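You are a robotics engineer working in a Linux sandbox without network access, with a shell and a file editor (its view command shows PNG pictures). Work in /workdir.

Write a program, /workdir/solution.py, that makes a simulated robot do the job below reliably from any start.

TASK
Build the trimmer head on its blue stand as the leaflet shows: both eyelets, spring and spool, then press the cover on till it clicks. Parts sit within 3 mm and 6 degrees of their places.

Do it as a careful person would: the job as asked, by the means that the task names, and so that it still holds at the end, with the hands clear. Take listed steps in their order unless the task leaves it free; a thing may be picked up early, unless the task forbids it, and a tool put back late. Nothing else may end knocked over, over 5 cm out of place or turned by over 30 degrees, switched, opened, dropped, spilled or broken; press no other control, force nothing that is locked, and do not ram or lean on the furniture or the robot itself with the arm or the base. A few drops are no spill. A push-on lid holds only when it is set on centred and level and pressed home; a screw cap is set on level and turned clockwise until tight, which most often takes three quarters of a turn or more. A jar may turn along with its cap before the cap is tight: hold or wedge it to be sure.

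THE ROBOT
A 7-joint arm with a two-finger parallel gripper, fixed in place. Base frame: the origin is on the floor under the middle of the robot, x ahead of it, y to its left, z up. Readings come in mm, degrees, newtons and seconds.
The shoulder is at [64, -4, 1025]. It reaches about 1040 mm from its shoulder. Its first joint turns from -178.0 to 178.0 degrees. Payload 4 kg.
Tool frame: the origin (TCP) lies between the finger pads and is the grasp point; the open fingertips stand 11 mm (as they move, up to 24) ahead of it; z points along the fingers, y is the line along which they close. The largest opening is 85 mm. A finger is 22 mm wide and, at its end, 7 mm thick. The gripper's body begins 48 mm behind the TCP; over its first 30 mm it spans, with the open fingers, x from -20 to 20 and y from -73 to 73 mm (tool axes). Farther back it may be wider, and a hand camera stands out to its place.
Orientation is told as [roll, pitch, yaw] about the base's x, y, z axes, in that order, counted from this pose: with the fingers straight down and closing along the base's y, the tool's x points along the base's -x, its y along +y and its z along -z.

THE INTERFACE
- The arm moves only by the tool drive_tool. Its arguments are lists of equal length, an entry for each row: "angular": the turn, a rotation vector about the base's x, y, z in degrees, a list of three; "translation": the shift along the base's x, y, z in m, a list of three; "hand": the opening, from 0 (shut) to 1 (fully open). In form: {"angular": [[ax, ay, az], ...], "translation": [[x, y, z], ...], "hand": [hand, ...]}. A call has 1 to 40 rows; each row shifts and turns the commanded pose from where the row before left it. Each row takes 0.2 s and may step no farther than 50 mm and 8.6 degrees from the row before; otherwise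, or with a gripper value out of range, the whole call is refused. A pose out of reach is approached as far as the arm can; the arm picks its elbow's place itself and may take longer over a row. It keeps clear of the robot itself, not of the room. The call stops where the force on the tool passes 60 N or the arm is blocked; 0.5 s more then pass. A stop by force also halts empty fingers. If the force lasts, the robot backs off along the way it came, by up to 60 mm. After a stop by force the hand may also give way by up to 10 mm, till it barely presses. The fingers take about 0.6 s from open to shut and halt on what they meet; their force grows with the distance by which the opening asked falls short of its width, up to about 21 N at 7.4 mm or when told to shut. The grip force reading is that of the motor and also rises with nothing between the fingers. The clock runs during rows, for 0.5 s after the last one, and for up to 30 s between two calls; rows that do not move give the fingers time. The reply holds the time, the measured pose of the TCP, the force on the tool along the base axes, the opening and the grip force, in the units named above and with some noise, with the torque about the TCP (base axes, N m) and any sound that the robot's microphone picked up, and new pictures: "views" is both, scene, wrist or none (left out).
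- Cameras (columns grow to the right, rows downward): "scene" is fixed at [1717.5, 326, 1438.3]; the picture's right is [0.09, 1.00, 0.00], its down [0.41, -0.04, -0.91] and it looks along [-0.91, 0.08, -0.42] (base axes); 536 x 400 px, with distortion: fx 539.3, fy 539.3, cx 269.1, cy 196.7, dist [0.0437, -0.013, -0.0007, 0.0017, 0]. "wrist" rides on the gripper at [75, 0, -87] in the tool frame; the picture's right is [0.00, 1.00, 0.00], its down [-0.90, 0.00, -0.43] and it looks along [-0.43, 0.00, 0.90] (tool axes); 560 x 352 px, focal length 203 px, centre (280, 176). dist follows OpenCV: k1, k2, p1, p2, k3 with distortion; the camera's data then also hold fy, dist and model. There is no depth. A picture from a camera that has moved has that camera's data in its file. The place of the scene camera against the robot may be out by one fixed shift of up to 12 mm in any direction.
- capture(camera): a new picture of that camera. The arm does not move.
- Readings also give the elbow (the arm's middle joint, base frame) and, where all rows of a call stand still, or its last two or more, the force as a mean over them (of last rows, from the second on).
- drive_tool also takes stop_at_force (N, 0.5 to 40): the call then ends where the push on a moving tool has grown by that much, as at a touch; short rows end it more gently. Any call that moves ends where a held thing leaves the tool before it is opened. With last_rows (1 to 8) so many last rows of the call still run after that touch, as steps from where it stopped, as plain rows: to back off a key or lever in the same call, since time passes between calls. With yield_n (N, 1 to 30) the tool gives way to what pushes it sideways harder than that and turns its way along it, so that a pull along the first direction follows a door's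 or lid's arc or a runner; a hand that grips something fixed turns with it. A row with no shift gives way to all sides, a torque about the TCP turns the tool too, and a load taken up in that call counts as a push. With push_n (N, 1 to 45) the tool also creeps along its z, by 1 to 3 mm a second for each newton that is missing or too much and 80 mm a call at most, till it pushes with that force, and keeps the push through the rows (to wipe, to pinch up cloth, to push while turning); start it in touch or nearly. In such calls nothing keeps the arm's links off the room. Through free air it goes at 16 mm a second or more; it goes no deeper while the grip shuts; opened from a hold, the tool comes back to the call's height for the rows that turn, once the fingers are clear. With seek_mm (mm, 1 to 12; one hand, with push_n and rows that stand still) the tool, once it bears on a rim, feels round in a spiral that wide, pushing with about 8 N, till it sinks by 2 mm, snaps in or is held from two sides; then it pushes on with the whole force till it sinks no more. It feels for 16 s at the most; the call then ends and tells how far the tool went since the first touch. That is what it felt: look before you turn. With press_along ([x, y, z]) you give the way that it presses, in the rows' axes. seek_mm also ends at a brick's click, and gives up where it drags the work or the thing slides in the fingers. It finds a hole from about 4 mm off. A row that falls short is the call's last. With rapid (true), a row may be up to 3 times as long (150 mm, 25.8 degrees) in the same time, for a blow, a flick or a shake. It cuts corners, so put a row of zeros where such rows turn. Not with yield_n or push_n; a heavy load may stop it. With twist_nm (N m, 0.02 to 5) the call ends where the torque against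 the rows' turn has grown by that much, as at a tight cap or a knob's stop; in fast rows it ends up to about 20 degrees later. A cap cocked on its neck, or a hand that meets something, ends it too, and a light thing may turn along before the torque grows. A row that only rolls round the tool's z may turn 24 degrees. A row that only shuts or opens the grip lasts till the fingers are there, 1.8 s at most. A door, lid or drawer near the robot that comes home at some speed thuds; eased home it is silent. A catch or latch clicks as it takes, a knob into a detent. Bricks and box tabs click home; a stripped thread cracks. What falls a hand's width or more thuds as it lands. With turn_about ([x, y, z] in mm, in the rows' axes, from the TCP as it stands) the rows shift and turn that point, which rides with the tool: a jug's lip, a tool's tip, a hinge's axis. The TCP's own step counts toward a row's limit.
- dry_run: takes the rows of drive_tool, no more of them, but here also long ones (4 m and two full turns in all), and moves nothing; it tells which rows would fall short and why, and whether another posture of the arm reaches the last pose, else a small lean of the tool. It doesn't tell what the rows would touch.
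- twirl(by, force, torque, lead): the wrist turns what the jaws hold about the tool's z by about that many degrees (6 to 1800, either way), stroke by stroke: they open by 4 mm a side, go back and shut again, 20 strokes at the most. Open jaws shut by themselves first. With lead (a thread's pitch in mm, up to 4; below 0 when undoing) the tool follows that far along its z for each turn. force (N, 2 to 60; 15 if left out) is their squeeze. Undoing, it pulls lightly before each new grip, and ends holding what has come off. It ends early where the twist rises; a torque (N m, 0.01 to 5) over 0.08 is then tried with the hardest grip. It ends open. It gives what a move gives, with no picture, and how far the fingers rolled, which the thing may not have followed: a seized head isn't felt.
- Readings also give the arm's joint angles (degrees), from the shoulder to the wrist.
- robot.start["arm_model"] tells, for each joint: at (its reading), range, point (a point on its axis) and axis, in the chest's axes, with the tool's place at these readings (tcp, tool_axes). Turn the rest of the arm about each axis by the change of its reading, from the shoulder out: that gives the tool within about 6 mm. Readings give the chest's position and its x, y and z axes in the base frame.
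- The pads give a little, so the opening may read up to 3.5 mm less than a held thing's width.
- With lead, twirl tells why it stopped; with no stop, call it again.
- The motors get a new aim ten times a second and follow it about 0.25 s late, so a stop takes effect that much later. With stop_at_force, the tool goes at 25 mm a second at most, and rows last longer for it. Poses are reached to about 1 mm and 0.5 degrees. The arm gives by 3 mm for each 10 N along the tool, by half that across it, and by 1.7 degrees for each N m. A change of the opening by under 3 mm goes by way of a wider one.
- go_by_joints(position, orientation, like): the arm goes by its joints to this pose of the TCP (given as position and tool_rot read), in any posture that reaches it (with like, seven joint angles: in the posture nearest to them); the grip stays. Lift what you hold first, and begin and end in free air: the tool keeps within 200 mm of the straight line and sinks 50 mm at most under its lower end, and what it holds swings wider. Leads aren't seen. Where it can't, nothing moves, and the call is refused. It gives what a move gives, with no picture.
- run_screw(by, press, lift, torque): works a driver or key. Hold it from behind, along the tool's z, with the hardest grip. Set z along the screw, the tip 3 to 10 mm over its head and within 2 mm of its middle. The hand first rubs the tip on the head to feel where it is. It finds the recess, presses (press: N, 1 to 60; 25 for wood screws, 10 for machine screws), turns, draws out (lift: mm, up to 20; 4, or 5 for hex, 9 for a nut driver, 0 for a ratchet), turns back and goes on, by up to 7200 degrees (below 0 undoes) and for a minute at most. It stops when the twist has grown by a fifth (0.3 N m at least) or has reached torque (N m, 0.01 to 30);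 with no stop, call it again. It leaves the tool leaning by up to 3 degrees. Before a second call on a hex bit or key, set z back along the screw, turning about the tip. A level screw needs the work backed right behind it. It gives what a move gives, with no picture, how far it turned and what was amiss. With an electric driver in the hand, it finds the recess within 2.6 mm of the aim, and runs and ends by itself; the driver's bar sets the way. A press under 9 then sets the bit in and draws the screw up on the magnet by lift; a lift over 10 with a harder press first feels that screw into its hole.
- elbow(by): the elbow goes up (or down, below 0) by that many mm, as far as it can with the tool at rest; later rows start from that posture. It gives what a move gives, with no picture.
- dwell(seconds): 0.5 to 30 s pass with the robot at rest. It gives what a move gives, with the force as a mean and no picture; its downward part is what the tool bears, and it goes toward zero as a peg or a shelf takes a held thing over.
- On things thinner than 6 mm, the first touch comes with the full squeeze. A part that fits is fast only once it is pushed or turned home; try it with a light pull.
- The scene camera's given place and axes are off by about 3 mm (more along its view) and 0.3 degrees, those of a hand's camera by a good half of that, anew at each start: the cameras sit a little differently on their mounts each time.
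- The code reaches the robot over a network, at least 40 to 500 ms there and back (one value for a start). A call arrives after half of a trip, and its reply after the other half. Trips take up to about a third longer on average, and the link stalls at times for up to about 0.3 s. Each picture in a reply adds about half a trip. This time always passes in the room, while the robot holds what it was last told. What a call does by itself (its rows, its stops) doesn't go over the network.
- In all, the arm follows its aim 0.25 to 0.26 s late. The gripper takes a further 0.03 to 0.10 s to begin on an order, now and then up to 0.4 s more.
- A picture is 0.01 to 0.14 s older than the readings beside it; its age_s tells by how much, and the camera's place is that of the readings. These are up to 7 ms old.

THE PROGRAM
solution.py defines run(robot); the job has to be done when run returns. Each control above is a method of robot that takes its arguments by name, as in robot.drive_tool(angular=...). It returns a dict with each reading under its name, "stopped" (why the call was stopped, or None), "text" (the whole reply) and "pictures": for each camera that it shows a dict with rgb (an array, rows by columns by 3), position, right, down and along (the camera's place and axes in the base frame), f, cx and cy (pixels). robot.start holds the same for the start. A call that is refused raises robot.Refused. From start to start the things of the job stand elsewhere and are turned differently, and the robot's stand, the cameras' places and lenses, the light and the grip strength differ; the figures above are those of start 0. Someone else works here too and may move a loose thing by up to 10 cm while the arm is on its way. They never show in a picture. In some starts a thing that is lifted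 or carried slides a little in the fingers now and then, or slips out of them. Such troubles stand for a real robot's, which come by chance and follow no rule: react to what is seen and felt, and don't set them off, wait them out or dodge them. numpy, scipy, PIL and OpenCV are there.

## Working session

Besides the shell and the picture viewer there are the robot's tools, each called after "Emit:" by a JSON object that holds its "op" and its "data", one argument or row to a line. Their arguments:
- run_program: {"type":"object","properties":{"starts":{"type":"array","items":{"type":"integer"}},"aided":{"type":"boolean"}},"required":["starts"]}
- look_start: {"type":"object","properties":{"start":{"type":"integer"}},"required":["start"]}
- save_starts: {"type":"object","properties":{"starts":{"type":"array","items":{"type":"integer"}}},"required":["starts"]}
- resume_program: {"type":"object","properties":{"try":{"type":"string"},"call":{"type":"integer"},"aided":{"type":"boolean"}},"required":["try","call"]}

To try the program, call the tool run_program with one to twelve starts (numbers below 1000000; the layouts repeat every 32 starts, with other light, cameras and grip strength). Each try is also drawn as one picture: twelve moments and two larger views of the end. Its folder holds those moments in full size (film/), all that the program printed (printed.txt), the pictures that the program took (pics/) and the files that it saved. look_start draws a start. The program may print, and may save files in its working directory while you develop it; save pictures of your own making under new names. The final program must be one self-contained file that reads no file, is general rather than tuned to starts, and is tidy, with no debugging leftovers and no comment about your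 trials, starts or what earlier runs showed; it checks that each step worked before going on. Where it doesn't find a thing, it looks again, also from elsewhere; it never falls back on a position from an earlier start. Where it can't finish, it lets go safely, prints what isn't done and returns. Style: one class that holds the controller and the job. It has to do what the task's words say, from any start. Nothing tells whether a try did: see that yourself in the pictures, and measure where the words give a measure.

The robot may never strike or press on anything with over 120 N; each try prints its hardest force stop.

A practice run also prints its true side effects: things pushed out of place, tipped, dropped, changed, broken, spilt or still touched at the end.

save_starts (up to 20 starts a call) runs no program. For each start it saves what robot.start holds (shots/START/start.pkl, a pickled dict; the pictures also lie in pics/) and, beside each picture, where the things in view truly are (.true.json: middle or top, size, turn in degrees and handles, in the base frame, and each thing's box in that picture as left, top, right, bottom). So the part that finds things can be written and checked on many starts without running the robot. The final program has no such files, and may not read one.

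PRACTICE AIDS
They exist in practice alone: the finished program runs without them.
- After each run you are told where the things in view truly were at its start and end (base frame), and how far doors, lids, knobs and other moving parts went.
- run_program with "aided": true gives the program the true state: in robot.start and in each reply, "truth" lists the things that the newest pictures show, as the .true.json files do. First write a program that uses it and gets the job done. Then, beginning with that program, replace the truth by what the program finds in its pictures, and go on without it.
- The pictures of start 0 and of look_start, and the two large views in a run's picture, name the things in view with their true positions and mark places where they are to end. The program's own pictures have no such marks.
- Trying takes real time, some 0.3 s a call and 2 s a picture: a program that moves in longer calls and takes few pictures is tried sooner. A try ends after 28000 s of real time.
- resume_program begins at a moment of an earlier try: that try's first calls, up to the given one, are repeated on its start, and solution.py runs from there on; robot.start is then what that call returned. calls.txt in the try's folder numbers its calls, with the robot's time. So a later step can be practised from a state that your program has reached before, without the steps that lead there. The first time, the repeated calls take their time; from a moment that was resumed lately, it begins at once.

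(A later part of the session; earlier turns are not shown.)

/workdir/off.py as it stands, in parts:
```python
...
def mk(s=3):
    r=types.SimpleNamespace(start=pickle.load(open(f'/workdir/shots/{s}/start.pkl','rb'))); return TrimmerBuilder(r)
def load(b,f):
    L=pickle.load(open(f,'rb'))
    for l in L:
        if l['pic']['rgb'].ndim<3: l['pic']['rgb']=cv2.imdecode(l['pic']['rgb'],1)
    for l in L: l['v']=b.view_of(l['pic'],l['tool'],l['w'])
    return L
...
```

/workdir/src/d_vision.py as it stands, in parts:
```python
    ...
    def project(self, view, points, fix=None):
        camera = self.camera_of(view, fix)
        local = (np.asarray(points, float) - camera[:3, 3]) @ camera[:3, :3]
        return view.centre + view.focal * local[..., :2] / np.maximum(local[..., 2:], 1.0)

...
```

```bash
cd /workdir && cat src/f_find.py src/g_plan.py
```

```text
    # ------------------------------------------------------- finding things

    def hull(self, part, pose):
        """Points that enclose a part."""
        return self.apply(pose, np.concatenate([self.arc(*ring, 16)[0] for ring in part.rings]))

    def blobs(self, part, views, centre, half, count):
        """Points level with `centre` and round it that stand out in the part's tint and size."""
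        step = max(2, round(part.radius / 10))
        points = centre + self.lattice(half, step)
        tint, seen = self.tint_at(views, part.tint, points)
        side = round(len(points) ** 0.5)
        tint, seen = (np.float32(layer).reshape(side, side) for layer in (tint, seen > 0))
        radii = np.linalg.norm(self.lattice(15, 1), axis=1).reshape(31, 31) * step

        def mean(inner, outer):
            ring = np.float32((radii >= inner) & (radii < outer))
            ring /= ring.sum()
            return cv2.filter2D(tint, -1, ring) / np.maximum(cv2.filter2D(seen, -1, ring), 0.6)
        around = mean(part.radius + 8, part.radius + 20)
        merit = mean(0, part.radius) - around * (2 if part.tint == "shiny" else 1)
        peak = merit == cv2.dilate(merit, np.uint8(radii < 1.5 * part.radius))
        merit = (merit * peak).ravel()
        return [(points[k], merit[k]) for k in np.argsort(-merit)[:count] if merit[k] > 0.02]

    def find_bench(self, views):
        """Height of the bench, from where the views agree on the red housing."""
        blobs = [blob for drop in range(40, 330, 20)
                 for blob in self.blobs(self.housing, views, self.shoulder - UP * drop, 1000, 1)]
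        found = [self.search(self.housing_edges,
                             [self.pose(point, yaw) for yaw in range(0, 180, 15)],
                             self.lattice(12, 3, (-6, 2, 10, 18, 26)), views)
                 for point, _ in sorted(blobs, key=lambda blob: -blob[1])[:3]]
        pose, score = max(found, key=lambda guess: guess[1], default=(None, 0))
        if score < 0.35:
            raise RuntimeError("the housing is not in sight")
        return self.fit(self.housing_edges, pose, views, [5, 5, 9, 0, 0, 6])[2, 3] - RIM_HEIGHT

    def find_board(self, views):
        """The leaflet's pose: a board that is white within and not around. None if not seen."""
        white = 0.7 * np.percentile([view.tints["pale"] for view in views], 98.5)
        for view in views:
            view.tints["white"] = cv2.morphologyEx(np.float32(view.tints["pale"] > white),
                                                   cv2.MORPH_CLOSE, np.ones((25, 25)))
        spots = np.array(list(product((-1.1, -0.93, -0.3, 0.3, 0.93, 1.1),
                                      (-0.1, 0.06, 0.35, 0.65, 0.95, 1.06))))
        within = (abs(spots[:, 0]) < 1) & (abs(spots[:, 1] - 0.5) < 0.5)
        spots = spots[:, [0, 1, 1]] * [BOARD_HALF, BOARD_LEAN, BOARD_HEIGHT]

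        def best(yaw, feet):
            tint, seen = self.tint_at(views, "white", spots @ self.turned(UP * -yaw) + feet[:, None])
            merits = (np.where(within, 2 * tint - 1, -tint) * seen).sum(1)
            return merits.max(), yaw, feet[merits.argmax()]
        feet = self.shoulder * [1, 1, 0] + self.lattice(900, 24, [self.bench])
        rough = [best(yaw, feet[(feet - self.shoulder) @ self.bearing(yaw + 90) > 250])
                 for yaw in range(0, 360, 8)]
        fine = [best(yaw + turn, foot + self.lattice(30, 5)) for turn in range(-6, 7, 2)
                for _, yaw, foot in sorted(rough, key=lambda guess: -guess[0])[:3]]
        poses = [self.pose(foot, yaw) for _, yaw, foot in sorted(fine, key=lambda g: -g[0])[:8]]
        pose, _ = self.search(self.board_edges, poses, self.lattice(20, 2), views)
        pose = self.fit(self.board_edges, pose, views, [9, 9, 9, 0, 0, 3], (8, 5, 3, 2))
        return pose if self.support(self.board_edges, pose, views) > 0.5 else None

    def masked(self, views, but=None):
        """The views without the leaflet and the large parts, all but one."""
        bodies = [self.hull(part, part.pose) for part in (self.housing, self.spool, self.cover)
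                  if part.pose is not None and part is not but and part is not self.held]
        if self.board is not None:
            bodies.append(self.apply(self.board, [
                (side * BOARD_HALF, y, z) for side in (1, -1)
                for y, z in ((0, 0), (BOARD_DEPTH, 0), (BOARD_LEAN, BOARD_HEIGHT))]))
        for body in bodies:
            views = [self.without(view, body) for view in views]
        return views

    def guesses(self, part, views, centre, half):
        """Poses round `centre` at which the views may show the part, the likeliest first."""
        views = self.masked(views, but=part)
        top = self.bench + (RIM_HEIGHT if part is self.housing else part.height + 2)
        level = np.append(centre[:2], top - part.height / 3)
        shifts = self.lattice(6, 1.5) if part.small else self.lattice(12, 3, (-4, 0, 4, 8))
        found = []
        for point, merit in self.blobs(part, views, level, half, 3 if part is self.housing else 16):
            poses = [self.pose(np.append(point[:2], top), yaw) for yaw in part.yaws]
            pose, score = self.search(part.edges, poses, shifts, views)
            if part.small:
                found.append((pose, score + merit / 2 - self.apart(point, centre) / 1500))
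            elif score > 0.4:
                found.append((pose, score))
        return [pose for pose, _ in sorted(found, key=lambda guess: -guess[1])]

    def middle(self):
        """The middle of the large parts."""
        return np.mean([part.pose[:3, 3] for part in (self.housing, self.spool, self.cover)
                        if part.pose is not None], 0)

    def survey(self):
        """Looks over the bench from high up, wider each time, and places the large things."""
        self.surveys += 1
        fan = np.arange(-15.0, 86, 25) if self.surveys == 1 \
            else np.arange(-50.0, 100, 25) + 9 * (self.surveys % 3)
        if self.azimuth(self.tool[:3, 3]) > fan.mean():
            fan = fan[::-1]
        views = []
        for azimuth in fan:
            goal = self.leaning(self.shoulder + self.bearing(azimuth) * 480 + UP * 100,
                                azimuth - 180, 25)
            if self.bench is None:
                self.drive(self.overhead(self.aim, goal[2, 3]))
                self.drive(self.station(goal))
            else:
                self.travel(goal)
            views.append(self.snap())
        if self.bench is None:
            self.bench = self.find_bench(views)
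        if self.board is None:
            self.board = self.find_board(views)
        loose = [part for part in (self.housing, self.cover, self.spool) if part.seat is None]
        for part in loose:
            part.pose = None
        for part in loose:
            part.pose = next(iter(self.guesses(part, views, self.shoulder, 1000)), None)
        if self.housing.pose is None:
            raise RuntimeError("the housing is not in sight")
        self.views = []
        for part in (self.eyelet, self.spring):
            part.ruled_out = []

    def look_round(self, centre, outs, asides, height):
        """Pictures from a grid of places over a point, outward from the shoulder and sideways."""
        azimuth, views = self.azimuth(centre), []
        for row, aside in enumerate(asides):
            for out in outs[::-1 if row % 2 else 1]:
                spot = np.append(centre[:2], self.bench) \
                    + self.bearing(azimuth) * out + self.bearing(azimuth + 90) * aside
                spot -= self.bearing(self.azimuth(spot)) * max(0, self.apart(spot, self.shoulder) - 840)
                try:
                    views.append(self.look(spot, spot + UP * height, self.azimuth(spot) - 180, 12))
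                except RuntimeError as setback:
                    if self.reading["stopped"] or len(outs) == 1:
                        raise setback
        return views

    def inspect(self, part, guess):
        """Looks closely where the part is thought to be, and keeps its pose if it is there."""
        centre = guess[:3, 3]
        out = self.bearing(self.azimuth(centre))
        views = [self.look(centre, centre + UP * 135 + out * (0 if part.small else 25))]
        shifts = self.lattice(9, 1) if part.small else self.lattice(16, 2)
        pose, score = self.search(part.edges, [guess @ self.pose(yaw=self.wrapped(yaw, 180))
                                               for yaw in part.yaws],
                                  shifts, self.sight(part, views))
        if score < 0.3:
            return False
        if not part.small:
            views.append(self.look(centre, centre + UP * 135 + self.tool[:3, 0] * 75))
        pose = self.fit(part.edges, pose, self.sight(part, views), part.freedom, (4, 3, 2, 1.5))
        if self.support(part.edges, pose, self.sight(part, views)) < 0.62:
            return False
        part.pose, part.views = pose, views
        if part is self.housing:
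            self.follow_housing(pose)
        return True

    def sight(self, part, views):
        """The views without whatever large thing hides this part."""
        for other in (self.housing, self.spool, self.cover):
            if other is not part and other is not self.held and other.pose is not None \
                    and other.pose[2, 3] > self.bench + (RIM_HEIGHT if part is self.housing
                                                         else part.height) + 8:
                views = [self.without(view, self.hull(other, other.pose)) for view in views]
        return views

    def follow_housing(self, pose):
        self.housing.pose = pose
        for part in (self.spool, self.cover):
            if part.seat is not None:
                part.pose = pose @ part.seat

    def inspect_guesses(self, part, views, centre, half, count):
        fresh = [pose for pose in self.guesses(part, views, centre, half)
                 if all(self.apart(pose[:3, 3], place) > 12 for place in part.ruled_out)]
        for pose in fresh[:count]:
            if part.small:
                part.ruled_out.append(pose[:3, 3])
            if self.apart(pose[:3, 3], self.shoulder) < 930 and self.inspect(part, pose):
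                return True
        return False

    def find(self, part):
        """Looks for a part where it last was, then round there, then over the whole bench."""
        if part.pose is not None:
            last = part.pose
            if self.inspect(part, last):
                return
            part.ruled_out = []
            views = self.look_round(last[:3, 3], (-60, 60), (-50, 50), 230 + part.height)
            if self.inspect_guesses(part, views, last[:3, 3], 200, 4):
                return
            self.survey()
        for _ in range(2):
            if part.small:
                offset = 40 * (self.surveys % 3 - 1)
                self.views = self.views or self.look_round(
                    self.middle(), np.array([-190, -65, 65, 190]) + offset,
                    (130 + offset, offset - 130), 240)
                if self.inspect_guesses(part, self.views, self.middle(), 450, 9):
                    return
            elif part.pose is not None and self.inspect(part, part.pose):
                return
            self.survey()
        raise RuntimeError(f"the {part.name} is nowhere to be seen")

    def calibrate(self):
        """Refines the camera's mount and the bench's height from views of the housing."""
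        housing = self.housing
        self.find(housing)
        centre, views = housing.pose[:3, 3], list(housing.views)
        for turn, lean, back in ((135, 0, 35), (135, 24, 75), (45, 0, 35),
                                 (-45, 0, 35), (-135, 0, 35), (-135, 24, 75)):
            yaw = self.azimuth(centre) - 180 + turn
            views.append(self.look(centre, centre + UP * 140 - self.bearing(yaw) * back, yaw, lean))
        pose = self.fit(housing.edges, housing.pose, views, [3, 3, 6, 0, 0, 3],
                        (6, 4, 3, 2, 1.5), calibrate=True)
        if min(self.support(housing.edges, pose, [view]) for view in views) < 0.5:
            self.camera_fix = np.zeros(6)
            raise RuntimeError("the views of the housing do not agree")
        housing.pose, self.bench = pose, pose[2, 3] - RIM_HEIGHT

    def tab_turn(self, pose, views):
        """How far the cover's tabs are turned from the y of its pose, and how plain they are."""
        total, count = np.zeros(720), np.zeros(720)
        for view, drop in product(views, (25, 27, 29)):
            points = self.arc(TAB_RADIUS, -drop, 720, 89.75, 449.75)[0]
            way = self.apply(np.linalg.inv(pose), self.camera_of(view)[:3, 3]) - points
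            facing = (way[:, :2] * points[:, :2]).sum(1) / TAB_RADIUS > 0.3 * way[:, 2]
            yellow, seen = self.tint_at([view], "yellow", self.apply(pose, points))
            total, count = total + yellow * seen * facing, count + seen * facing
        total, count = total.reshape(2, 360).sum(0), count.reshape(2, 360).sum(0)
        angles = np.arange(360) / 2
        off = abs(self.wrapped(angles[:, None] - angles, 180))

        def mean(window):
            return window @ total / np.maximum(window @ count, 30)
        merits = mean(off <= TAB_HALF) - mean((off > TAB_HALF) & (off < 2 * TAB_HALF))
        return self.wrapped(angles[merits.argmax()], 180), merits.max()

    def find_tabs(self):
        """Turns the cover's pose so that its tabs lie on its y, from views under its edge."""
        cover, views = self.cover, []
        centre = cover.pose[:3, 3]

        def look_from(angle):
            side = self.bearing(angle)
            views.append(self.look(centre + side * TAB_RADIUS - UP * 27,
                                   centre + side * 150 + UP * 115))
        near = self.azimuth(centre) + 180
        for angle in (-60, 0, 60):
            look_from(near + angle)
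        turn, _ = self.tab_turn(cover.pose, self.sight(cover, views))
        look_from(near + self.wrapped(self.heading(cover.pose[:3, 1]) + turn - near, 180))
        pose = self.fit(cover.edges, cover.pose, cover.views + self.sight(cover, views), cover.freedom)
        turn, merit = self.tab_turn(pose, self.sight(cover, views))
        if merit < 0.25:
            raise RuntimeError("the cover's tabs are not in sight")
        cover.pose = pose @ self.pose(yaw=turn)

    # ---------------------------------------------------- room for the hand

    @staticmethod
    def tip_reach(width):
        """How far the fingertips stand ahead of the TCP at this opening."""
        return -32.0 + np.sqrt(57.1 ** 2 - (min(width, FULL_OPENING) / 2 - 4.9) ** 2)

    @classmethod
    def finger_hulls(cls, width):
        """Convex pieces of both fingers and the palm, as corner points in the tool frame."""
        tip, face = cls.tip_reach(width), width / 2
        pad = [(11, face, tip), (11, face + 7.5, tip), (11, face, tip - 38),
               (11, face + 14, tip - 38)]
        knuckle = [(14, face, tip - 36), (14, face + 15, tip - 36), (14, face + 33, tip - 48),
                   (14, face, tip - 60)]
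        link = [(14, face + 33, tip - 48), (20, face + 2, tip - 44), (14, 65 + face / 8, -66),
                (20, 5, -66)]
        palm = [(20, 0, -47), (20, 30, -47), (37, 0, -68), (37, 30, -68)]
        return [np.array([(x * front, y * side, z) for x, y, z in piece for front in (1, -1)])
                for piece in (pad, knuckle, link, palm) for side in (1, -1)]

    def hand_points(self, width):
        """Points all over the fingers, the palm, the camera and the wrist."""
        if width not in self.hand_shapes:
            camera = np.array(list(product((55, 95), (-50, 50), (-120, -75))))
            wrist = np.concatenate([self.arc(45, z, 6)[0] for z in (-80, -200)])
            shares = np.linspace(0, 1, 6)[:, None, None, None]
            points = [(hull[:, None] * shares + hull * (1 - shares)).reshape(-1, 3)
                      for hull in self.finger_hulls(width) + [camera, wrist]]
            self.hand_shapes[width] = np.unique(np.concatenate(points).round(1), axis=0)
        return self.hand_shapes[width]

    def clearance(self, points, ignore=None):
        """Least distance of these points from the leaflet and the large parts."""
        gaps, z = [100.0], points[:, 2]
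        for part in (self.housing, self.spool, self.cover):
            if part.pose is None or part is ignore or part is self.held:
                continue
            radius, above = self.apart(points, part.pose[:3, 3]), z - part.pose[2, 3]
            rings = part.rings
            if part is self.housing:
                gaps.append(np.maximum(abs(radius - SLOT_RADIUS) - 2, above).min())
                rings = [(SHAFT_RADIUS, SHAFT_TOP), (RIM_OUTER, -HOUSING_DEPTH)]
            gaps += [np.maximum(radius - size, above - top).min() for size, top in rings]
        if self.board is not None:
            x, y, z = self.apply(np.linalg.inv(self.board), points).T
            before = (z * BOARD_LEAN - y * BOARD_HEIGHT) / np.hypot(BOARD_LEAN, BOARD_HEIGHT)
            gaps.append(np.max([abs(x) - BOARD_HALF, before, y - BOARD_DEPTH,
                                z - BOARD_HEIGHT], 0).min())
        return min(gaps)

    def room(self, tool):
        """Clearance of the hand and its load, also from low things on the bench."""
        points = self.hand_points(round(self.width))
        if self.held:
            points = np.concatenate([points, self.hull(self.held, self.in_hand)])
        points = self.apply(tool, points)
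        return min(self.clearance(points), points[:, 2].min() - self.bench - CLUTTER_HEIGHT)

    def forearm(self, tool):
        """Direction of the forearm in the tool frame, elbow up. None if out of reach."""
        wrist = self.apply(tool, -UP * HAND_LENGTH) - self.shoulder
        span = np.linalg.norm(wrist)
        if not 280 < span < WRIST_REACH:
            return None
        slope = np.arcsin(wrist[2] / span) \
            - np.arccos((FOREARM ** 2 + span ** 2 - UPPER_ARM ** 2) / (2 * FOREARM * span))
        return (self.bearing(self.heading(wrist)) * np.cos(slope) + UP * np.sin(slope)) @ tool[:3, :3]

    def reachable(self, tool):
        forearm = self.forearm(tool)
        return forearm is not None and 12 < self.tilt(forearm) < 111 \
            and abs(self.heading(forearm)) < 155

    def overhead(self, station, height):
        """The station raised to a height, and drawn in as far as the arm's reach demands."""
        station = np.r_[station[:2], max(station[2], height), station[3:]]
        for _ in range(40):
            forearm = self.forearm(self.tool_at(station))
            if forearm is not None and self.tilt(forearm) < 112:
                break
            station[:3] -= self.bearing(self.azimuth(station[:3])) * 6
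        return station

    def travel(self, goal):
        """Goes to a tool pose by the lowest way that keeps clear of things."""
        self.sync_aim()
        end = self.station(goal)
        wanted = min(15, self.room(self.tool) - 2, self.room(goal) - 2)
        best = None, -np.inf
        for height in self.bench + np.array([0, 110, 135, 160, 190, 230, 280, 330]):
            route = [self.aim, self.overhead(self.aim, height), self.overhead(end, height), end]
            room = min(self.room(pose) for leg in zip(route, route[1:])
                       for pose in self.between(*leg, 10))
            if room > best[1]:
                best = route, room
            if room >= wanted:
                break
        guard = {"stop_at_force": 8} if best[1] < 5 else {}
        for station in best[0][1:]:
            if abs(station - self.aim).max() > 0.01 and not self.drive(station, **guard):
                raise RuntimeError("the arm was stopped on its way")

    def look(self, target, eye, yaw=None, lean=0):
        """Takes a picture of `target` from `eye`, or as near to there as the hand can go."""
        liking = 200 if yaw is None else 15
        yaw = self.aim[3] if yaw is None else yaw
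        options = []
        for rise, turn, slant in product((0, 20, 45, 80, 130), range(-160, 200, 20), (0, 12, 24, 36)):
            tool = self.leaning(eye + UP * rise, yaw + turn, slant)
            x, y, z = (target - tool[:3, 3]) @ tool[:3, :3]
            tool[:3, 3] -= tool[:3, :3] @ CAMERA_IN_TOOL
            back, aside = np.degrees([np.arctan2(-x, z), np.arctan2(y, np.hypot(x, z))])
            options.append((((back - 10) / 14) ** 2 + (aside / 28) ** 2 + rise / 15
                            + abs(slant - lean) / 20 + abs(turn) / liking, tool))
        for _, tool in sorted(options, key=lambda option: option[0]):
            if self.reachable(tool) and self.room(tool) > 12:
                self.travel(tool)
                return self.snap()
        raise RuntimeError("the camera cannot get there")
```

```bash
cd /workdir && cat src/h_handle.py src/i_job.py src/dev.py
```

```text
    # -------------------------------------------------------- handling parts

    def grip_of(self, part, turn, slant):
        """A way to hold a part: the tool in its frame, slanted about the line of closing."""
        width = part.width
        if part is self.eyelet:
            width = abs(self.bearing(turn + 90)) @ EYELET_SIZE
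        axes = self.turned(UP * turn) @ HAND_DOWN @ self.turned([0, slant, 0])
        depth = part.grip - PAD_HALF * abs(axes[2, 0]) * 0.85
        return SimpleNamespace(
            tool=self.pose(-UP * depth - axes[:, 2] * self.tip_reach(width), axes=axes),
            width=width, opening=round(width + (15 if part.small else 22)),
            mounts=part is not self.eyelet or (slant == 0 and turn % 180 == 90))

    def clutter(self, part, tool, opening):
        """How much edge the part's pictures show where the open fingertips will come down."""
        spots = [(x, side * (opening / 2 + y), self.tip_reach(opening))
                 for x in range(-12, 13, 3) for y in (0, 4, 8) for side in (1, -1)]
        pixels = self.project(part.views[0], self.apply(tool, spots))
        return np.linalg.norm(self.sample(part.views[0].grain, pixels), axis=1).mean()

    def plan_grip(self, part, seat):
        """The best way to take the part where it stands, fit for mounting it if there is one."""
        best = None, np.inf
        for turn, slant in product(range(0, 360, 15), (0, 8, 16, 24, 32, 40, -10, -20)):
            grip = self.grip_of(part, turn, slant)
            tool = part.pose @ grip.tool
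            if not (self.reachable(tool) and self.reachable(self.raised(tool, LIFT))):
                continue
            points = self.apply(tool, self.hand_points(grip.opening))
            room = min(self.clearance(points + UP * rise, ignore=part) for rise in (0, LIFT))
            if room < 3 or points[:, 2].min() < self.bench + 3:
                continue
            cost = abs(slant) / 10 + max(0, 15 - room) / 4 \
                + abs(self.heading(self.forearm(tool))) / 200
            cost += 30 * sum(self.apart(tool[:3, 3], other[:3, 3]) < 25
                             and abs(tool[:3, 1] @ other[:3, 1]) > 0.9 for other in self.blocked)
            if part.small:
                cost += 5 * self.clutter(part, tool, grip.opening)
            if not grip.mounts:
                cost += 15 + abs(self.wrapped(turn, 90)) / 20
            if part is self.cover and cost < best[1]:
                cost += self.plan_seat(part, seat, np.linalg.inv(grip.tool))[1]
            if cost < best[1]:
                best = grip, cost
        if best[0] is None:
            raise RuntimeError(f"the hand cannot get at the {part.name}")
        return best[0]

    def plan_seat(self, part, seat, in_hand):
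        """The seat, turned the way that suits the hand best, and the cost of that way."""
        best = None, np.inf
        for turn in part.turns:
            turned = seat @ self.pose(yaw=turn)
            tool = self.housing.pose @ turned @ np.linalg.inv(in_hand)
            if self.reachable(tool) and self.reachable(self.raised(tool, part.entry + 14)):
                points = self.apply(tool, self.hand_points(round(part.width + 12)))
                room = min(self.clearance(points + UP * rise, None if part is self.spring
                                          else self.housing) for rise in (0, 30, 60))
                cost = max(0, 25 - room) ** 2 / 100 + abs(self.heading(self.forearm(tool))) / 200
                if room > -3 and cost < best[1]:
                    best = turned, cost
        return best

    def take(self, part, grip):
        """Takes a last look from just above, grips the part and lifts it."""
        self.set_opening(grip.opening)
        self.travel(self.raised(part.pose @ grip.tool, LIFT))
        last = self.sight(part, [self.snap()])
        pose = self.fit(part.edges, part.pose, part.views + last, part.freedom)
        if self.support(part.edges, pose, last) < 0.45:
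            raise RuntimeError(f"the {part.name} is no longer where it was")
        part.pose, goal = pose, pose @ grip.tool
        self.settle(self.raised(goal, part.grip + 4), 0.8)
        self.lower(part.grip + 4, 5, step=3)
        short = self.tool[2, 3] - goal[2, 3]
        if short > 0.4 * part.grip:
            self.blocked.append(goal)
            self.shift(UP * (LIFT - short))
            raise RuntimeError(f"the fingers met something beside the {part.name}")
        self.settle(self.raised(goal, short + 0.5 if self.reading["stopped"] else 0))
        self.set_opening(0)
        if not grip.width - 4.5 < self.width < grip.width + 3 and grip.mounts \
                or self.width < 0.6 * part.width:
            self.set_opening(grip.opening)
            self.shift(UP * LIFT)
            raise RuntimeError(f"the fingers did not close on the {part.name}")
        self.held, self.picked_at = part, self.tool
        self.in_hand = np.linalg.inv(self.tool) @ pose
        self.in_hand[1, 3] = 0
        self.shift(UP * LIFT, step=15)

    def release(self):
        """Lets go where the part stands and draws the fingers up from it."""
        part, self.held = self.held, None
        part.pose = self.tool @ self.in_hand
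        self.set_opening(self.width + (10 if part.small else 16))
        self.drive(self.overhead(self.aim, self.aim[2] + part.grip + 12), step=15)

    def set_down(self, goal):
        """Stands the held part on the bench or the tray, with the tool at about this pose."""
        self.travel(self.raised(goal, LIFT))
        self.shift(-UP * (LIFT - 18))
        self.lower(30, 3, step=2)
        self.release()

    def free_spot(self, near):
        """A flat, empty place on the tray, well within reach and confirmed by a close look."""
        views = self.views or self.look_round(self.middle(), (-90, 40), (70, -70), 240)
        points = np.append(self.middle()[:2], self.bench + 4) + self.lattice(300, 3)
        side = round(len(points) ** 0.5)

        def flat_radius(views):
            views = self.masked(views)
            for view in views:
                view.tints["edge"] = np.linalg.norm(view.grain, axis=2)
            flat = (self.tint_at(views, "blue", points)[0] > 0.25) \
                & (self.tint_at(views, "edge", points)[0] < 0.3) \
                & (self.apart(points, self.housing.pose[:3, 3]) > 100)
            return 3 * cv2.distanceTransform(np.uint8(flat).reshape(side, side), cv2.DIST_L2, 3).ravel()
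        merits = np.minimum(flat_radius(views), 35) - self.apart(points, near) / 100
        for part in (self.housing, self.spool, self.cover):
            merits -= np.maximum(0, part.radius + 65 - self.apart(points, part.pose[:3, 3])) / 3
        merits[self.apart(points, self.shoulder) > 685] = -np.inf
        for _ in range(5):
            best = merits.argmax()
            spot = points[best]
            if flat_radius([self.look(spot, spot + UP * 170)])[best] > 20:
                return spot
            merits[self.apart(points, spot) < 30] = -np.inf
        raise RuntimeError("there is no free place on the tray")

    def move_aside(self, part, grip):
        """Stands a part that cannot be held rightly where it is on a free place."""
        spot = self.free_spot(part.pose[:3, 3]) + UP * part.height
        self.take(part, grip)
        goals = [self.pose(spot, yaw) @ np.linalg.inv(self.in_hand) for yaw in range(0, 360, 15)]
        goals = [goal for goal in goals
                 if self.reachable(goal) and self.reachable(self.raised(goal, LIFT))]
        if not goals:
            raise RuntimeError("the free place is out of reach")
        self.set_down(max(goals, key=lambda goal: min(
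            25, self.clearance(self.apply(goal, self.hand_points(grip.opening))))
            - abs(self.heading(self.forearm(goal))) / 30))
        part.pose = self.pose(part.pose[:3, 3], self.heading(part.pose[:3, 0]))

    def check_hover(self, part):
        """Measures the part anew in the fingers. False if the housing is not where it was."""
        view = self.snap(with_load=True)
        pose = self.tool @ self.in_hand
        freedom = [0, 2, 2, 3, 0, 0] if part is self.eyelet else [2, 2, 2, 3, 3, 0]
        seen = self.fit(part.edges, pose, [view], freedom, (4, 3, 2, 1.5))
        if not part.small and self.support(part.edges, seen, [view]) > 0.6:
            pose, self.in_hand = seen, np.linalg.inv(self.tool) @ seen
        views = self.sight(self.housing, [self.without(view, self.hull(part, pose))])
        return self.support(self.housing.edges, self.housing.pose, views) > 0.4

    def insert(self, part, seat):
        """Carries the held part over its seat and lowers it in, trying anew where it sticks."""
        def goal(rise, nudge=np.eye(4)):
            return self.raised(self.housing.pose @ seat @ nudge, rise) @ np.linalg.inv(self.in_hand)

        def gap():
            return self.tool[2, 3] - goal(0)[2, 3]

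        for _ in range(3):
            seat, _ = self.plan_seat(part, seat, self.in_hand)
            if seat is None:
                raise RuntimeError("the housing is out of the hand's reach")
            self.travel(goal(part.entry + 12))
            self.settle(goal(part.entry + 12), 1.5)
            if self.check_hover(part):
                break
            self.find(self.housing)
        else:
            raise RuntimeError("the housing is not where it was")
        rise = part.entry + 3
        for nudge in part.nudges:
            self.settle(goal(rise, nudge), 0.3 if part is self.eyelet else 0.6)
            self.lower(gap() + 3, 4, step=1.5 if part is self.eyelet else 2.5)
            if 1.5 < gap() < part.entry - 1 and part.small:
                self.lower(gap() + 4, 10, step=2)
            if gap() < 4:
                self.release()
                return
            rise = min(part.entry, gap()) + 3
            self.shift(UP * (rise - gap()), step=5)
        self.shift(UP * (part.entry + 12 - gap()), step=10)
        raise RuntimeError(f"the {part.name} does not go in")

    # --------------------------------------------------------------- the job

    def is_seated(self, part, seat):
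        """Whether fresh pictures of the housing show the part on its seat."""
        self.find(self.housing)
        target, views = self.housing.pose @ seat, self.housing.views
        pose = self.fit(part.edges, target, views, [1.5, 1.5, 3, 3, 3, 3 * (part is self.eyelet)])
        off = np.linalg.inv(target) @ pose
        return self.support(part.edges, pose, views) > 0.6 \
            and np.linalg.norm(off[:3, 3]) < 3.5 and self.tilt(off[:3, 2]) < 5

    def fetch(self, part, seat):
        """Finds the part and takes it so that it can be mounted."""
        for _ in range(4):
            self.find(part)
            if part is self.cover:
                self.find_tabs()
            grip = self.plan_grip(part, seat)
            if grip.mounts:
                self.take(part, grip)
                return
            self.move_aside(part, grip)
        raise RuntimeError(f"the {part.name} cannot be held rightly")

    def mount(self, part, seat):
        if not self.is_seated(part, seat):
            self.fetch(part, seat)
            self.insert(part, seat)
            part.seat, part.pose = seat, None if part.small else part.pose
            if not self.is_seated(part, seat):
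                part.seat = None
                raise RuntimeError(f"the {part.name} is not on its seat")
        part.seat = seat

    def press_cover(self):
        """Presses on both sides of the cover's collar till the tabs click."""
        seat, _ = self.plan_seat(self.cover, self.cover.seat, np.linalg.inv(self.pose(axes=HAND_DOWN)))
        self.set_opening(72)
        touch = self.housing.pose @ seat @ self.pose(UP * (self.tip_reach(72) - 14), axes=HAND_DOWN)
        self.travel(self.raised(touch, 30))
        self.settle(self.raised(touch, 6))
        self.lower(12, 4)
        for _ in range(14):
            self.shift(-UP * 1.5, rest=3)
            self.say('press')
            if "click" in self.reading["text"] or self.reading["ft_force"][2] > 50:
                break
        self.shift(UP * 40)
        self.is_seated(self.cover, self.cover.seat)

    def let_go(self):
        """Puts what is held back where it came from, and clears the hand."""
        try:
            if self.held:
                self.set_down(self.picked_at)
        except RuntimeError as setback:
            print(f"While putting the part back, {setback}.")

    def attempt(self, step, *details):
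        """Does a step, over again after a setback. False if it never works."""
        for _ in range(7):
            try:
                step(*details)
                return True
            except (RuntimeError, self.robot.Refused) as setback:
                print(f"Setback: {setback}.")
                self.let_go()
        return False

    def build(self):
        steps = [("looking over the bench", self.survey),
                 ("measuring the housing", self.calibrate),
                 ("first eyelet", self.mount, self.eyelet, self.pose((SLOT_RADIUS, 0, 0))),
                 ("second eyelet", self.mount, self.eyelet, self.pose((-SLOT_RADIUS, 0, 0))),
                 ("spring", self.mount, self.spring, self.pose(UP * (SPRING_HEIGHT - HOUSING_DEPTH))),
                 ("spool", self.mount, self.spool, self.pose(UP * SPOOL_SEAT)),
                 ("cover", self.mount, self.cover, self.pose(UP * COVER_SEAT)),
                 ("pressing the cover home", self.press_cover)]
        while steps and self.attempt(*steps[0][1:]):
            print(f"Done: {steps.pop(0)[0]}.")
        if steps:
            print(f"Not done: {', '.join(step[0] for step in steps)}.")
        self.drive(self.overhead(self.aim, self.aim[2] + 60))


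import pickle, time, traceback
np.set_printoptions(precision=1, suppress=True, linewidth=200)
class Dev(TrimmerBuilder):
    def __init__(s,robot):
        s.log=[]; s.stack=['top']; s.T={}; s.calls=0; s.maxf=0
        super().__init__(robot)
    def snap(s,*a,**k):
        v=super().snap(*a,**k)
        s.log.append(dict(name='/'.join(s.stack[-3:]),pic={k:v for k,v in s.reading['pictures']['wrist'].items()},tool=s.tool,w=s.width,fix=s.camera_fix.copy(),t=s.reading['clock'],truth=s.reading.get('truth'),
            held=s.held and s.held.name,in_hand=s.in_hand,bench=s.bench,board=s.board,poses={p.name:p.pose for p in(s.housing,s.eyelet,s.spring,s.spool,s.cover)}))
        return v
    def save(s):
        for l in s.log: l['pic']['rgb']=cv2.imencode('.jpg',l['pic']['rgb'],[cv2.IMWRITE_JPEG_QUALITY,98,cv2.IMWRITE_JPEG_SAMPLING_FACTOR,cv2.IMWRITE_JPEG_SAMPLING_FACTOR_444])[1]
        pickle.dump(s.log,open('log.pkl','wb'))
    def p(s,*a): print(' '*len(s.stack)+'#%d c%d'%(len(s.log)-1,s.calls),*a)
    def extra(s):
        l=s.reading; return ' | '.join(x for x in l['text'].split('\n') if x.split(':')[0] not in('clock','position','tool_rot','ft_force','torque','gripper_width','finger_force','joint angles','elbow','chest position','chest axes','mean force','truth') and not x.startswith(('joints allow','picture','wrist')))[:160]
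    def say(s,t=''):
        l=s.reading; s.p(t,np.array(l['position']),'F',l['ft_force'],'w',l['gripper_width'],s.extra())
    def drive(s,*a,**k):
        s.calls+=1
        try: r=super().drive(*a,**k)
        except RuntimeError: s.say('LOST'); raise
        e=s.tool[:3,3]-s.aim[:3]
        if not r or 'sound' in s.reading['text'] or 'click' in s.reading['text']: s.say('stop' if not r else 'heard')
        elif np.linalg.norm(e)>7 and np.linalg.norm(s.reading['ft_force'])<4: s.say('OFF %s j %s'%(e,s.reading['joint angles']))
        return r
    def err(s,name,pose):
        T=[t for t in (s.reading.get('truth') or []) if name.replace('housing','stand') in t['name'] and 'centre' in t]
        o='%s y%.1f t%.1f'%(pose[:3,3],s.heading(pose[:3,0]),s.tilt(pose[:3,2]))
        if T:
            mid=s.apply(pose,-UP*dict(housing=36,eyelet=9,spring=11,spool=30.5,cover=18)[name]); t=min(T,key=lambda t:np.linalg.norm(t['centre']-mid))
            o+=' ERR %s yaw %.1f tilt%s'%(mid-t['centre'],s.wrapped(s.heading(pose[:3,0])-t['yaw'],180),t['tilt'])
        return o
    def support(s,model,pose,views):
        r=super().support(model,pose,views); n=model.__name__[:-6]
        if n!='board' and s.stack[-1]!='calibrate': s.p(s.stack[-1],n,'sup %.2f'%r,s.err(n,pose))
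        return r
    def search(s,model,*a):
        r=super().search(model,*a)
        if s.stack[-1]=='inspect': s.p('search',model.__name__[:-6],'%.2f'%r[1],r[0][:3,3])
        return r
    def tab_turn(s,*a):
        r=super().tab_turn(*a); s.p('tabs %.1f %.2f'%r); return r
    def release(s):
        s.p('release',s.err(s.held.name,s.tool@s.in_hand),'F',s.reading['ft_force'],'rel',s.apply(np.linalg.inv(s.housing.pose)@s.tool,s.in_hand[:3,3])); super().release()
    def attempt(s,*a):
        s.fails=getattr(s,'fails',0)
        return super().attempt(*a)
    def let_go(s):
        s.fails+=1
        if s.fails>MAXFAIL: raise SystemError('too many')
        super().let_go()
MAXFAIL=3
def traced(n):
    f=getattr(Dev,n)
    def g(s,*a,**k):
        s.stack.append(n)
        if n=='take': s.p('take',a[0].name,'slant %.0f'%s.tilt(-a[1].tool[:3,2]),'turn %.0f'%s.heading(-a[1].tool[:3,0]),a[1].mounts,s.err(a[0].name,a[0].pose))
        if n in('survey','look_round','move_aside','insert','set_down'): s.p(n)
        try: r=f(s,*a,**k)
        finally: s.stack.pop()
        if n=='calibrate': s.p('cal',s.camera_fix,s.err('housing',s.housing.pose),'board',s.board is not None,'j',s.reading['joint angles'])
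        if n=='take': s.p('held w',s.width,s.in_hand[:3,3])
        if n=='is_seated': s.p('seated',a[0].name,r)
        return r
    setattr(Dev,n,g)
for n in 'survey look_round inspect calibrate find_tabs take set_down free_spot move_aside check_hover insert is_seated press_cover find_board'.split(): traced(n)
def run(robot):
    b=Dev(robot); t=time.time()
    import io,contextlib
    f=io.StringIO()
    try:
        with contextlib.redirect_stdout(f): b.build()
    finally:
        b.save(); open('trace.txt','w').write(f.getvalue())
        print(' '.join(l for l in f.getvalue().split('\n') if l[:1].isupper() and not l.startswith('Done')), 'done',f.getvalue().count('Done:'),'calls',b.calls,'pics',len(b.log),'real %.0f'%(time.time()-t))
```

```bash
cd /workdir && cut -c1-170 runs/012_start2/trace.txt | sed 's/\[ */[/g; s/  */ /g' | grep -v "^ *#[0-9]* c[0-9]* search" | head -150; cat off.py
```

```text
 #-1 c0 survey
Done: looking over the bench.
 #6 c19 inspect housing sup 0.86 [452.7 398. 880.3] y40.7 t0.0 ERR [-1.3 -0. -1.7] yaw -0.3 tilt0
 #12 c31 cal [0. 0.4 -1.3 -0.2 -0.1 -0. ] [452.5 398.1 882.1] y40.7 t0.0 ERR [-1.5 0.1 0.1] yaw -0.3 tilt0 board True j [75.5, 32.0, 45.2, 93.7, -33.5, 42.0, -108.2]
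Done: measuring the housing.
 #14 c35 inspect housing sup 0.94 [452.6 398. 882.1] y40.7 t0.0 ERR [-1.4 -0. 0.1] yaw -0.3 tilt0
 #14 c35 is_seated eyelet sup 0.42 [491.7 431.9 883.9] y39.7 t1.8 ERR [-28.1 -49.3 65.9] yaw -35.3 tilt0
 #14 c35 seated eyelet False
 #14 c35 look_round
 #23 c53 inspect eyelet sup 0.96 [519.4 480.6 818.5] y74.3 t0.0 ERR [-0.6 -0.4 0.5] yaw -0.7 tilt0
 #23 c53 move_aside
 #24 c57 take eyelet slant 0 turn 180 False [519.4 480.6 818.5] y74.3 t0.0 ERR [-0.6 -0.4 0.5] yaw -0.7 tilt0
 #25 c62 take eyelet sup 0.95 [519.2 480.6 817.8] y74.6 t0.0 ERR [-0.8 -0.4 -0.2] yaw -0.4 tilt0
 #25 c72 held w 20.0 [0.2 0. 13.5]
 #25 c72 set_down
 #25 c77 stop [578.5 216.3 835.2] F [0.4, 0.3, -0.5] w 20.0 stopped in row 11: the force on the tool changed by as much as was asked; the commanded pose now lies on the
 #25 c77 release [578.7 216.5 821.7] y59.8 t0.2 ERR [-0.3 -0.5 -0.3] yaw -0.2 tilt1 F [0.4, 0.3, -0.5] rel [-22.6 -219.9 -60.4]
 #26 c81 inspect eyelet sup 0.96 [577.4 216.5 820.4] y59.7 t0.0 ERR [-1.6 -0.5 -1.6] yaw -0.3 tilt0
 #26 c81 take eyelet slant 0 turn 90 True [577.4 216.5 820.4] y59.7 t0.0 ERR [-1.6 -0.5 -1.6] yaw -0.3 tilt0
 #27 c84 take eyelet sup 0.90 [577.3 216.7 821.2] y60.0 t0.0 ERR [-1.7 -0.3 -0.8] yaw -0.0 tilt0
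 #27 c89 held w 10.0 [0.2 0. 14.2]
 #27 c89 insert
 #28 c93 check_hover housing sup 0.85 [452.6 398. 882.1] y40.7 t0.0 ERR [-1.4 -0. 0.1] yaw -0.3 tilt0
 #28 c102 stop [493.5 431.6 894.8] F [0.9, -2.0, 0.6] w 10.0 stopped in row 16: the force on the tool changed by as much as was asked; the commanded pose now lies on the
 #28 c102 release [493.4 431.7 880.6] y-139.4 t0.1 ERR [1.4 -0.3 -1.4] yaw 0.6 tilt0 F [0.9, -2.0, 0.6] rel [52.9 -1. -1.5]
 #30 c112 inspect housing sup 0.92 [452.4 398.1 882.1] y40.8 t0.0 ERR [-1.6 0.1 0.1] yaw -0.2 tilt0
 #30 c112 is_seated eyelet sup 0.93 [491.5 432. 880.7] y40.4 t1.0 ERR [-1.5 0.2 -1.3] yaw 0.4 tilt0
 #30 c112 seated eyelet True
Done: first eyelet.
 #32 c118 inspect housing sup 0.87 [452.5 398.1 882.1] y40.8 t0.0 ERR [-1.5 0.1 0.1] yaw -0.2 tilt0
 #32 c118 is_seated eyelet sup 0.26 [413.2 363.9 883.3] y41.7 t2.0 ERR [-80.2 -68.2 1.3] yaw 1.7 tilt0
 #32 c118 seated eyelet False
 #33 c121 inspect eyelet sup 0.96 [726.7 293. 818. ] y113.8 t0.0 ERR [-1.3 0. -0. ] yaw -0.2 tilt0
 #33 c121 move_aside
 #34 c125 take eyelet slant 8 turn 90 False [726.7 293. 818. ] y113.8 t0.0 ERR [-1.3 0. -0. ] yaw -0.2 tilt0
 #35 c130 take eyelet sup 0.82 [726.7 292.9 817.1] y113.8 t0.0 ERR [-1.3 -0.1 -0.9] yaw -0.2 tilt0
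 #35 c137 held w 10.2 [1.3 0. 14.8]
 #35 c137 set_down
 #35 c142 stop [578.5 214.3 836.9] F [-0.6, -0.3, 0.1] w 10.2 stopped in row 11: the force on the tool changed by as much as was asked; the commanded pose now lies on t
 #35 c142 release [580.2 217.2 822.5] y150.0 t0.3 ERR [-0.8 -0.8 0.5] yaw 0.0 tilt0 F [-0.6, -0.3, 0.1] rel [-21.4 -220.4 -59.6]
 #36 c146 inspect eyelet sup 0.96 [579.8 218.1 820.7] y150.1 t0.0 ERR [-1.2 0.1 -1.3] yaw 0.1 tilt0
 #36 c146 take eyelet slant 0 turn 90 True [579.8 218.1 820.7] y150.1 t0.0 ERR [-1.2 0.1 -1.3] yaw 0.1 tilt0
 #37 c149 take eyelet sup 0.98 [579.7 218. 822. ] y149.9 t0.0 ERR [-1.3 0. -0. ] yaw -0.1 tilt0
 #37 c155 held w 10.0 [0. 0. 13.8]
 #37 c155 insert
 #38 c160 check_hover housing sup 0.89 [452.5 398.1 882.1] y40.8 t0.0 ERR [-1.5 0.1 0.1] yaw -0.2 tilt0
 #38 c169 stop [412. 363.5 912.9] F [0.2, -0.6, 0.4] w 10.0 stopped in row 6: the force on the tool changed by as much as was asked; the commanded pose now lies on the 
 #38 c170 release [414.2 363.9 880.9] y-139.3 t0.1 ERR [0.2 -0.1 -1.1] yaw -0.3 tilt0 F [0.7, -0.2, 6.0] rel [-51.4 -1. -1.2]
 #40 c178 inspect housing sup 0.90 [452.5 398. 882.1] y40.8 t0.0 ERR [-1.5 0. 0.1] yaw -0.2 tilt0
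 #40 c178 is_seated eyelet sup 0.96 [412.4 363.8 881.4] y40.4 t0.9 ERR [-1.7 -0.3 -0.6] yaw -0.6 tilt0
 #40 c178 seated eyelet True
Done: second eyelet.
 #42 c184 inspect housing sup 0.86 [452.6 398. 882.1] y40.8 t0.0 ERR [-1.4 0. 0.1] yaw -0.2 tilt0
 #42 c184 is_seated spring sup 0.37 [453.2 398.1 867.2] y40.8 t1.2 ERR [-177. 197. 41.2] yaw -30.2 tilt0
 #42 c184 seated spring False
 #43 c188 inspect spring sup 0.58 [628.2 201.7 822.5] y0.0 t0.0 ERR [-1.8 0.7 -3.5] yaw -71.0 tilt0
 #44 c192 inspect spring sup 0.33 [863.7 231.5 823.6] y0.0 t0.0 ERR [233.7 30.5 -2.4] yaw -71.0 tilt0
 #45 c194 inspect spring sup 0.35 [839.4 270.4 823.6] y0.0 t0.0 ERR [209.4 69.4 -2.4] yaw -71.0 tilt0
 #49 c204 inspect spring sup 0.71 [950.6 184.9 824.1] y0.0 t0.0 ERR [320.6 -16.1 -1.9] yaw -71.0 tilt0
 #49 c204 take spring slant 40 turn -165 True [950.6 184.9 824.1] y0.0 t0.0 ERR [320.6 -16.1 -1.9] yaw -71.0 tilt0
 #50 c208 take spring sup 0.52 [951.2 184.2 823.6] y0.0 t0.0 ERR [321.2 -16.8 -2.4] yaw -71.0 tilt0
Setback: the fingers did not close on the spring.
 #52 c224 inspect housing sup 0.87 [452.4 398. 882.1] y40.7 t0.0 ERR [-1.6 -0. 0.1] yaw -0.3 tilt0
 #52 c224 is_seated spring sup 0.37 [452.6 398.4 868.3] y40.7 t1.2 ERR [-177.6 197.4 42.3] yaw -30.3 tilt0
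 #52 c224 seated spring False
 #53 c226 look_round
 #58 c237 inspect spring sup 0.31 [864.4 231.6 823.7] y0.0 t0.0 ERR [234.4 30.6 -2.3] yaw -71.0 tilt0
 #59 c239 inspect spring sup 0.35 [840.6 269.3 823.5] y0.0 t0.0 ERR [210.6 68.3 -2.5] yaw -71.0 tilt0
 #60 c241 inspect spring sup 0.35 [749.2 363.2 823.9] y0.0 t0.0 ERR [119.2 162.2 -2.1] yaw -71.0 tilt0
 #60 c241 survey
 #66 c254 look_round
 #75 c272 inspect spring sup 0.52 [627.9 201.5 822.6] y0.0 t0.0 ERR [-2.1 0.5 -3.4] yaw -71.0 tilt0
 #77 c278 inspect spring sup 0.31 [833. 274.7 824. ] y0.0 t0.0 ERR [203. 73.7 -2. ] yaw -71.0 tilt0
Setback: the camera cannot get there.
 #81 c294 inspect housing sup 0.88 [452.5 398.1 882.1] y40.7 t0.0 ERR [-1.5 0.1 0.1] yaw -0.3 tilt0
 #81 c294 is_seated spring sup 0.35 [452.4 398. 866.5] y40.7 t0.3 ERR [-177.6 196.9 40.5] yaw -30.3 tilt0
 #81 c294 seated spring False
 #82 c296 look_round
 #87 c306 inspect spring sup 0.21 [863.2 233. 823.1] y0.0 t0.0 ERR [233.2 32. -2.9] yaw -71.0 tilt0
 #88 c308 inspect spring sup 0.34 [834.4 268.7 823.7] y0.0 t0.0 ERR [204.4 67.7 -2.3] yaw -71.0 tilt0
 #89 c310 inspect spring sup 0.38 [748.7 364.2 823.2] y0.0 t0.0 ERR [118.7 163.2 -2.8] yaw -71.0 tilt0
 #89 c310 survey
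 #95 c323 look_round
 #104 c341 inspect spring sup 0.65 [627.8 201.3 823.5] y0.0 t0.0 ERR [-2.2 0.3 -2.5] yaw -71.0 tilt0
 #104 c341 take spring slant 0 turn 135 True [627.8 201.3 823.5] y0.0 t0.0 ERR [-2.2 0.3 -2.5] yaw -71.0 tilt0
 #105 c344 take spring sup 0.55 [627.8 201.6 824. ] y0.0 t0.0 ERR [-2.2 0.6 -2. ] yaw -71.0 tilt0
 #105 c359 held w 21.9 [0.2 0. 9.4]
 #105 c359 insert
 #106 c362 check_hover housing sup 0.42 [452.1 396.9 882.1] y42.0 t0.0 ERR [-1.9 -1.1 0.1] yaw 1.0 tilt0
 #106 c367 release [451.4 397.5 863.5] y87.3 t0.1 ERR [-1.6 -1.6 -3.5] yaw -69.7 tilt1 F [-1.3, -0.6, 0.4] rel [-0.1 0.9 -18.6]
 #108 c375 inspect housing sup 0.90 [452.5 398.1 882.1] y40.7 t0.0 ERR [-1.5 0.1 0.1] yaw -0.3 tilt0
 #108 c375 is_seated spring sup 0.67 [451.2 397.2 864.8] y40.7 t0.3 ERR [-1.8 -1.7 -2.2] yaw 63.7 tilt0
 #108 c375 seated spring True
Done: spring.
 #110 c381 inspect housing sup 0.88 [452.6 398.1 882.1] y40.7 t0.0 ERR [-1.4 0.1 0.1] yaw -0.3 tilt0
 #110 c381 is_seated spool sup 0.30 [453.5 398.7 912.2] y40.7 t0.7 ERR [-158.8 108.5 46.7] yaw 87.7 tilt0
 #110 c381 seated spool False
 #112 c385 inspect spool sup 0.91 [610.6 290.1 863.8] y-0.0 t0.2 ERR [-1.5 0.1 -1.7] yaw 47.0 tilt0
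 #112 c385 take spool slant 0 turn -150 True [610.6 290.1 863.8] y-0.0 t0.2 ERR [-1.5 0.1 -1.7] yaw 47.0 tilt0
 #113 c388 take spool sup 0.95 [610.5 290.2 864.1] y-0.0 t0.1 ERR [-1.5 0.2 -1.4] yaw 47.0 tilt0
 #113 c393 held w 43.1 [0. 0. 0.]
 #113 c393 insert
 #114 c398 check_hover spool sup 0.83 [452.7 398.5 966.6] y10.8 t0.2 ERR [-1.3 0.6 -0.9] yaw 47.8 tilt0
 #114 c398 check_hover housing sup 0.86 [452.6 398.1 882.1] y40.7 t0.0 ERR [-1.4 0.1 0.1] yaw -0.3 tilt0
 #114 c401 stop [452.8 396.9 910.1] F [-0.5, 0.0, -0.1] w 43.1 stopped in row 20: the force on the tool changed by as much as was asked; the commanded pose now lies on t
 #114 c401 release [453. 397.8 910.7] y10.8 t0.2 ERR [-1. -0.1 -0.8] yaw 47.8 tilt0 F [-0.5, 0.0, -0.1] rel [0.1 -0.4 28.6]
 #116 c411 inspect housing sup 0.86 [452.4 398.2 882.1] y40.7 t0.0 ERR [-1.6 0.2 0.1] yaw -0.3 tilt0
 #116 c411 is_seated spool sup 0.95 [452.8 397.6 910.2] y40.7 t0.2 ERR [-1.3 -0.4 -1.3] yaw 77.7 tilt0
 #116 c411 seated spool True
Done: spool.
 #118 c419 inspect housing sup 0.86 [452.6 398.1 882.1] y40.7 t0.0 ERR [-1.4 0.1 0.1] yaw -0.3 tilt0
 #118 c419 is_seated cover sup 0.27 [452.4 397.6 902. ] y40.7 t3.2 ERR [-268.3 228.3 60. ] yaw 87.7 tilt0
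 #118 c419 seated cover False
 #120 c423 inspect cover sup 0.98 [718.6 169.7 841.8] y-0.0 t0.1 ERR [-1.5 -0.3 -0.2] yaw 47.0 tilt0
 #123 c429 tabs -47.0 0.87
 #124 c431 tabs -47.0 0.88
 #124 c431 take cover slant 0 turn -165 True [718.7 169.6 842.1] y-47.0 t0.1 ERR [-1.3 -0.4 0.1] yaw -0.0 tilt0
 #125 c434 take cover sup 0.96 [718.5 169.7 842. ] y-47.0 t0.2 ERR [-1.5 -0.3 0. ] yaw -0.0 tilt0
 #125 c447 held w 56.2 [0.1 0. 8.1]
 #125 c447 insert
 #126 c451 check_hover cover sup 0.96 [453.1 400.1 942.2] y41.1 t0.3 ERR [-0.9 0.1 0.2] yaw 0.1 tilt0
 #126 c451 check_hover housing sup 0.76 [452.6 398.1 882.1] y40.7 t0.0 ERR [-1.4 0.1 0.1] yaw -0.3 tilt0
 #126 c455 stop [452.9 397.2 913.7] F [1.2, 0.5, -0.4] w 56.2 heard: snap | stopped in row 14: the force on the tool changed by as much as was asked; the commanded pose 
 #126 c455 release [452.9 398.3 903.4] y40.6 t0.2 ERR [-1.2 0.3 0.4] yaw -0.4 tilt0 F [1.2, 0.5, -0.4] rel [0.4 -0. 21.3]
 #127 c459 look_round
 #131 c467 survey
Setback: the housing is not in sight.
 #137 c479 survey
Setback: the housing is not in sight.
import pickle,glob,types,numpy as np,cv2,time
src=''.join(open(f).read() for f in sorted(glob.glob('/workdir/src/[a-k]_*.py')))
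exec(compile(src,'core','exec'))
np.set_printoptions(precision=2,suppress=True,linewidth=170)
def mk(s=3):
    r=types.SimpleNamespace(start=pickle.load(open(f'/workdir/shots/{s}/start.pkl','rb'))); return TrimmerBuilder(r)
def load(b,f):
    L=pickle.load(open(f,'rb'))
    for l in L:
        if l['pic']['rgb'].ndim<3: l['pic']['rgb']=cv2.imdecode(l['pic']['rgb'],1)
    for l in L: l['v']=b.view_of(l['pic'],l['tool'],l['w'])
    return L
def draw(b,model,pose,view,half=40,out=400,col=(0,255,0)):
    u,v=b.project(view,pose[:3,3]); s=out/(2*half); M=np.array([[s,0,out/2-u*s],[0,s,out/2-v*s]])
    im=cv2.warpAffine(np.clip(view.image[...,::-1],0,255).astype('u1'),M,(out,out),flags=cv2.INTER_CUBIC)
    _,px,_=b.outline(model,pose,view)
    for p in px[b.in_clear(view,px)]@M[:,:2].T+M[:,2]: cv2.circle(im,tuple(np.round(p).astype(int).tolist()),1,col,-1)
    return im
```

```bash
cd /workdir && cat > t3.py <<'E'
from off import *
b=mk(2); L=load(b,'runs/012_start2/log.pkl')
b.camera_fix=L[40]['fix']
def crop(v,p,half=30,out=300):
    u,w=b.project(v,p); s=out/(2*half); M=np.array([[s,0,out/2-u*s],[0,s,out/2-w*s]])
    return cv2.warpAffine(np.clip(v.image[...,::-1],0,255).astype('u1'),M,(out,out),flags=cv2.INTER_CUBIC)
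sp=(628,201.3,815)
ims=[crop(L[k]['v'],p) for k,p in ((43,sp),(75,sp),(104,sp),(105,sp),(107,(452,398,856)),(108,(452,398,856)),(44,(863.7,231.5,815)),(45,(839,270,815)),(49,(950,185,815)),(50,(950,185,815)),(41,(452,398,856)),(42,(452,398,856)))]
cv2.imwrite('v/a.png',np.vstack([np.hstack(ims[k:k+4]) for k in (0,4,8)]))
E
python t3.py; cat shots/2/pics/*scene*.true.json | head -c 3000
```

```text
{"time_s": 0.0, "things": [{"name": "trimmer head stand", "centre": [454.0, 398.0, 846.0], "size": [150.0, 120.0, 93.0], "yaw": -139.0, "tilt": 0, "foot_top_z": [800.0, 893.0], "box": [271, 136, 342, 198]}, {"name": "line eyelet", "centre": [520.0, 481.0, 809.0], "size": [10.0, 20.0, 18.0], "yaw": 75.0, "tilt": 0, "foot_top_z": [800.0, 818.0], "box": [271, 186, 280, 196]}, {"name": "line eyelet", "centre": [728.0, 293.0, 809.0], "size": [10.0, 20.0, 18.0], "yaw": -66.0, "tilt": 0, "foot_top_z": [800.0, 818.0], "box": [213, 127, 220, 135]}, {"name": "feed spring", "centre": [630.0, 201.0, 815.0], "size": [22.0, 21.0, 22.0], "yaw": 71.0, "tilt": 0, "foot_top_z": [804.0, 826.0], "box": [253, 108, 261, 117]}, {"name": "line spool", "centre": [612.0, 290.0, 835.0], "size": [84.0, 84.0, 62.0], "yaw": -47.0, "tilt": 0, "foot_top_z": [804.0, 866.0], "box": [241, 116, 271, 148]}, {"name": "head cover", "centre": [720.0, 170.0, 824.0], "size": [110.0, 110.0, 36.0], "yaw": -47.0, "tilt": 0, "foot_top_z": [806.0, 842.0], "box": [212, 90, 248, 113]}, {"name": "trimmer head leaflet", "centre": [245.0, 668.0, 933.0], "size": [420.0, 193.0, 265.0], "yaw": -47.0, "tilt": 0, "foot_top_z": [800.0, 1065.0], "box": [293, 139, 499, 390]}, {"name": "blue head parts tray", "centre": [649.0, 214.0, 810.0], "size": [310.0, 180.0, 21.0], "yaw": -47.0, "tilt": 0, "foot_top_z": [800.0, 821.0], "box": [200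, 80, 303, 161]}]}
```

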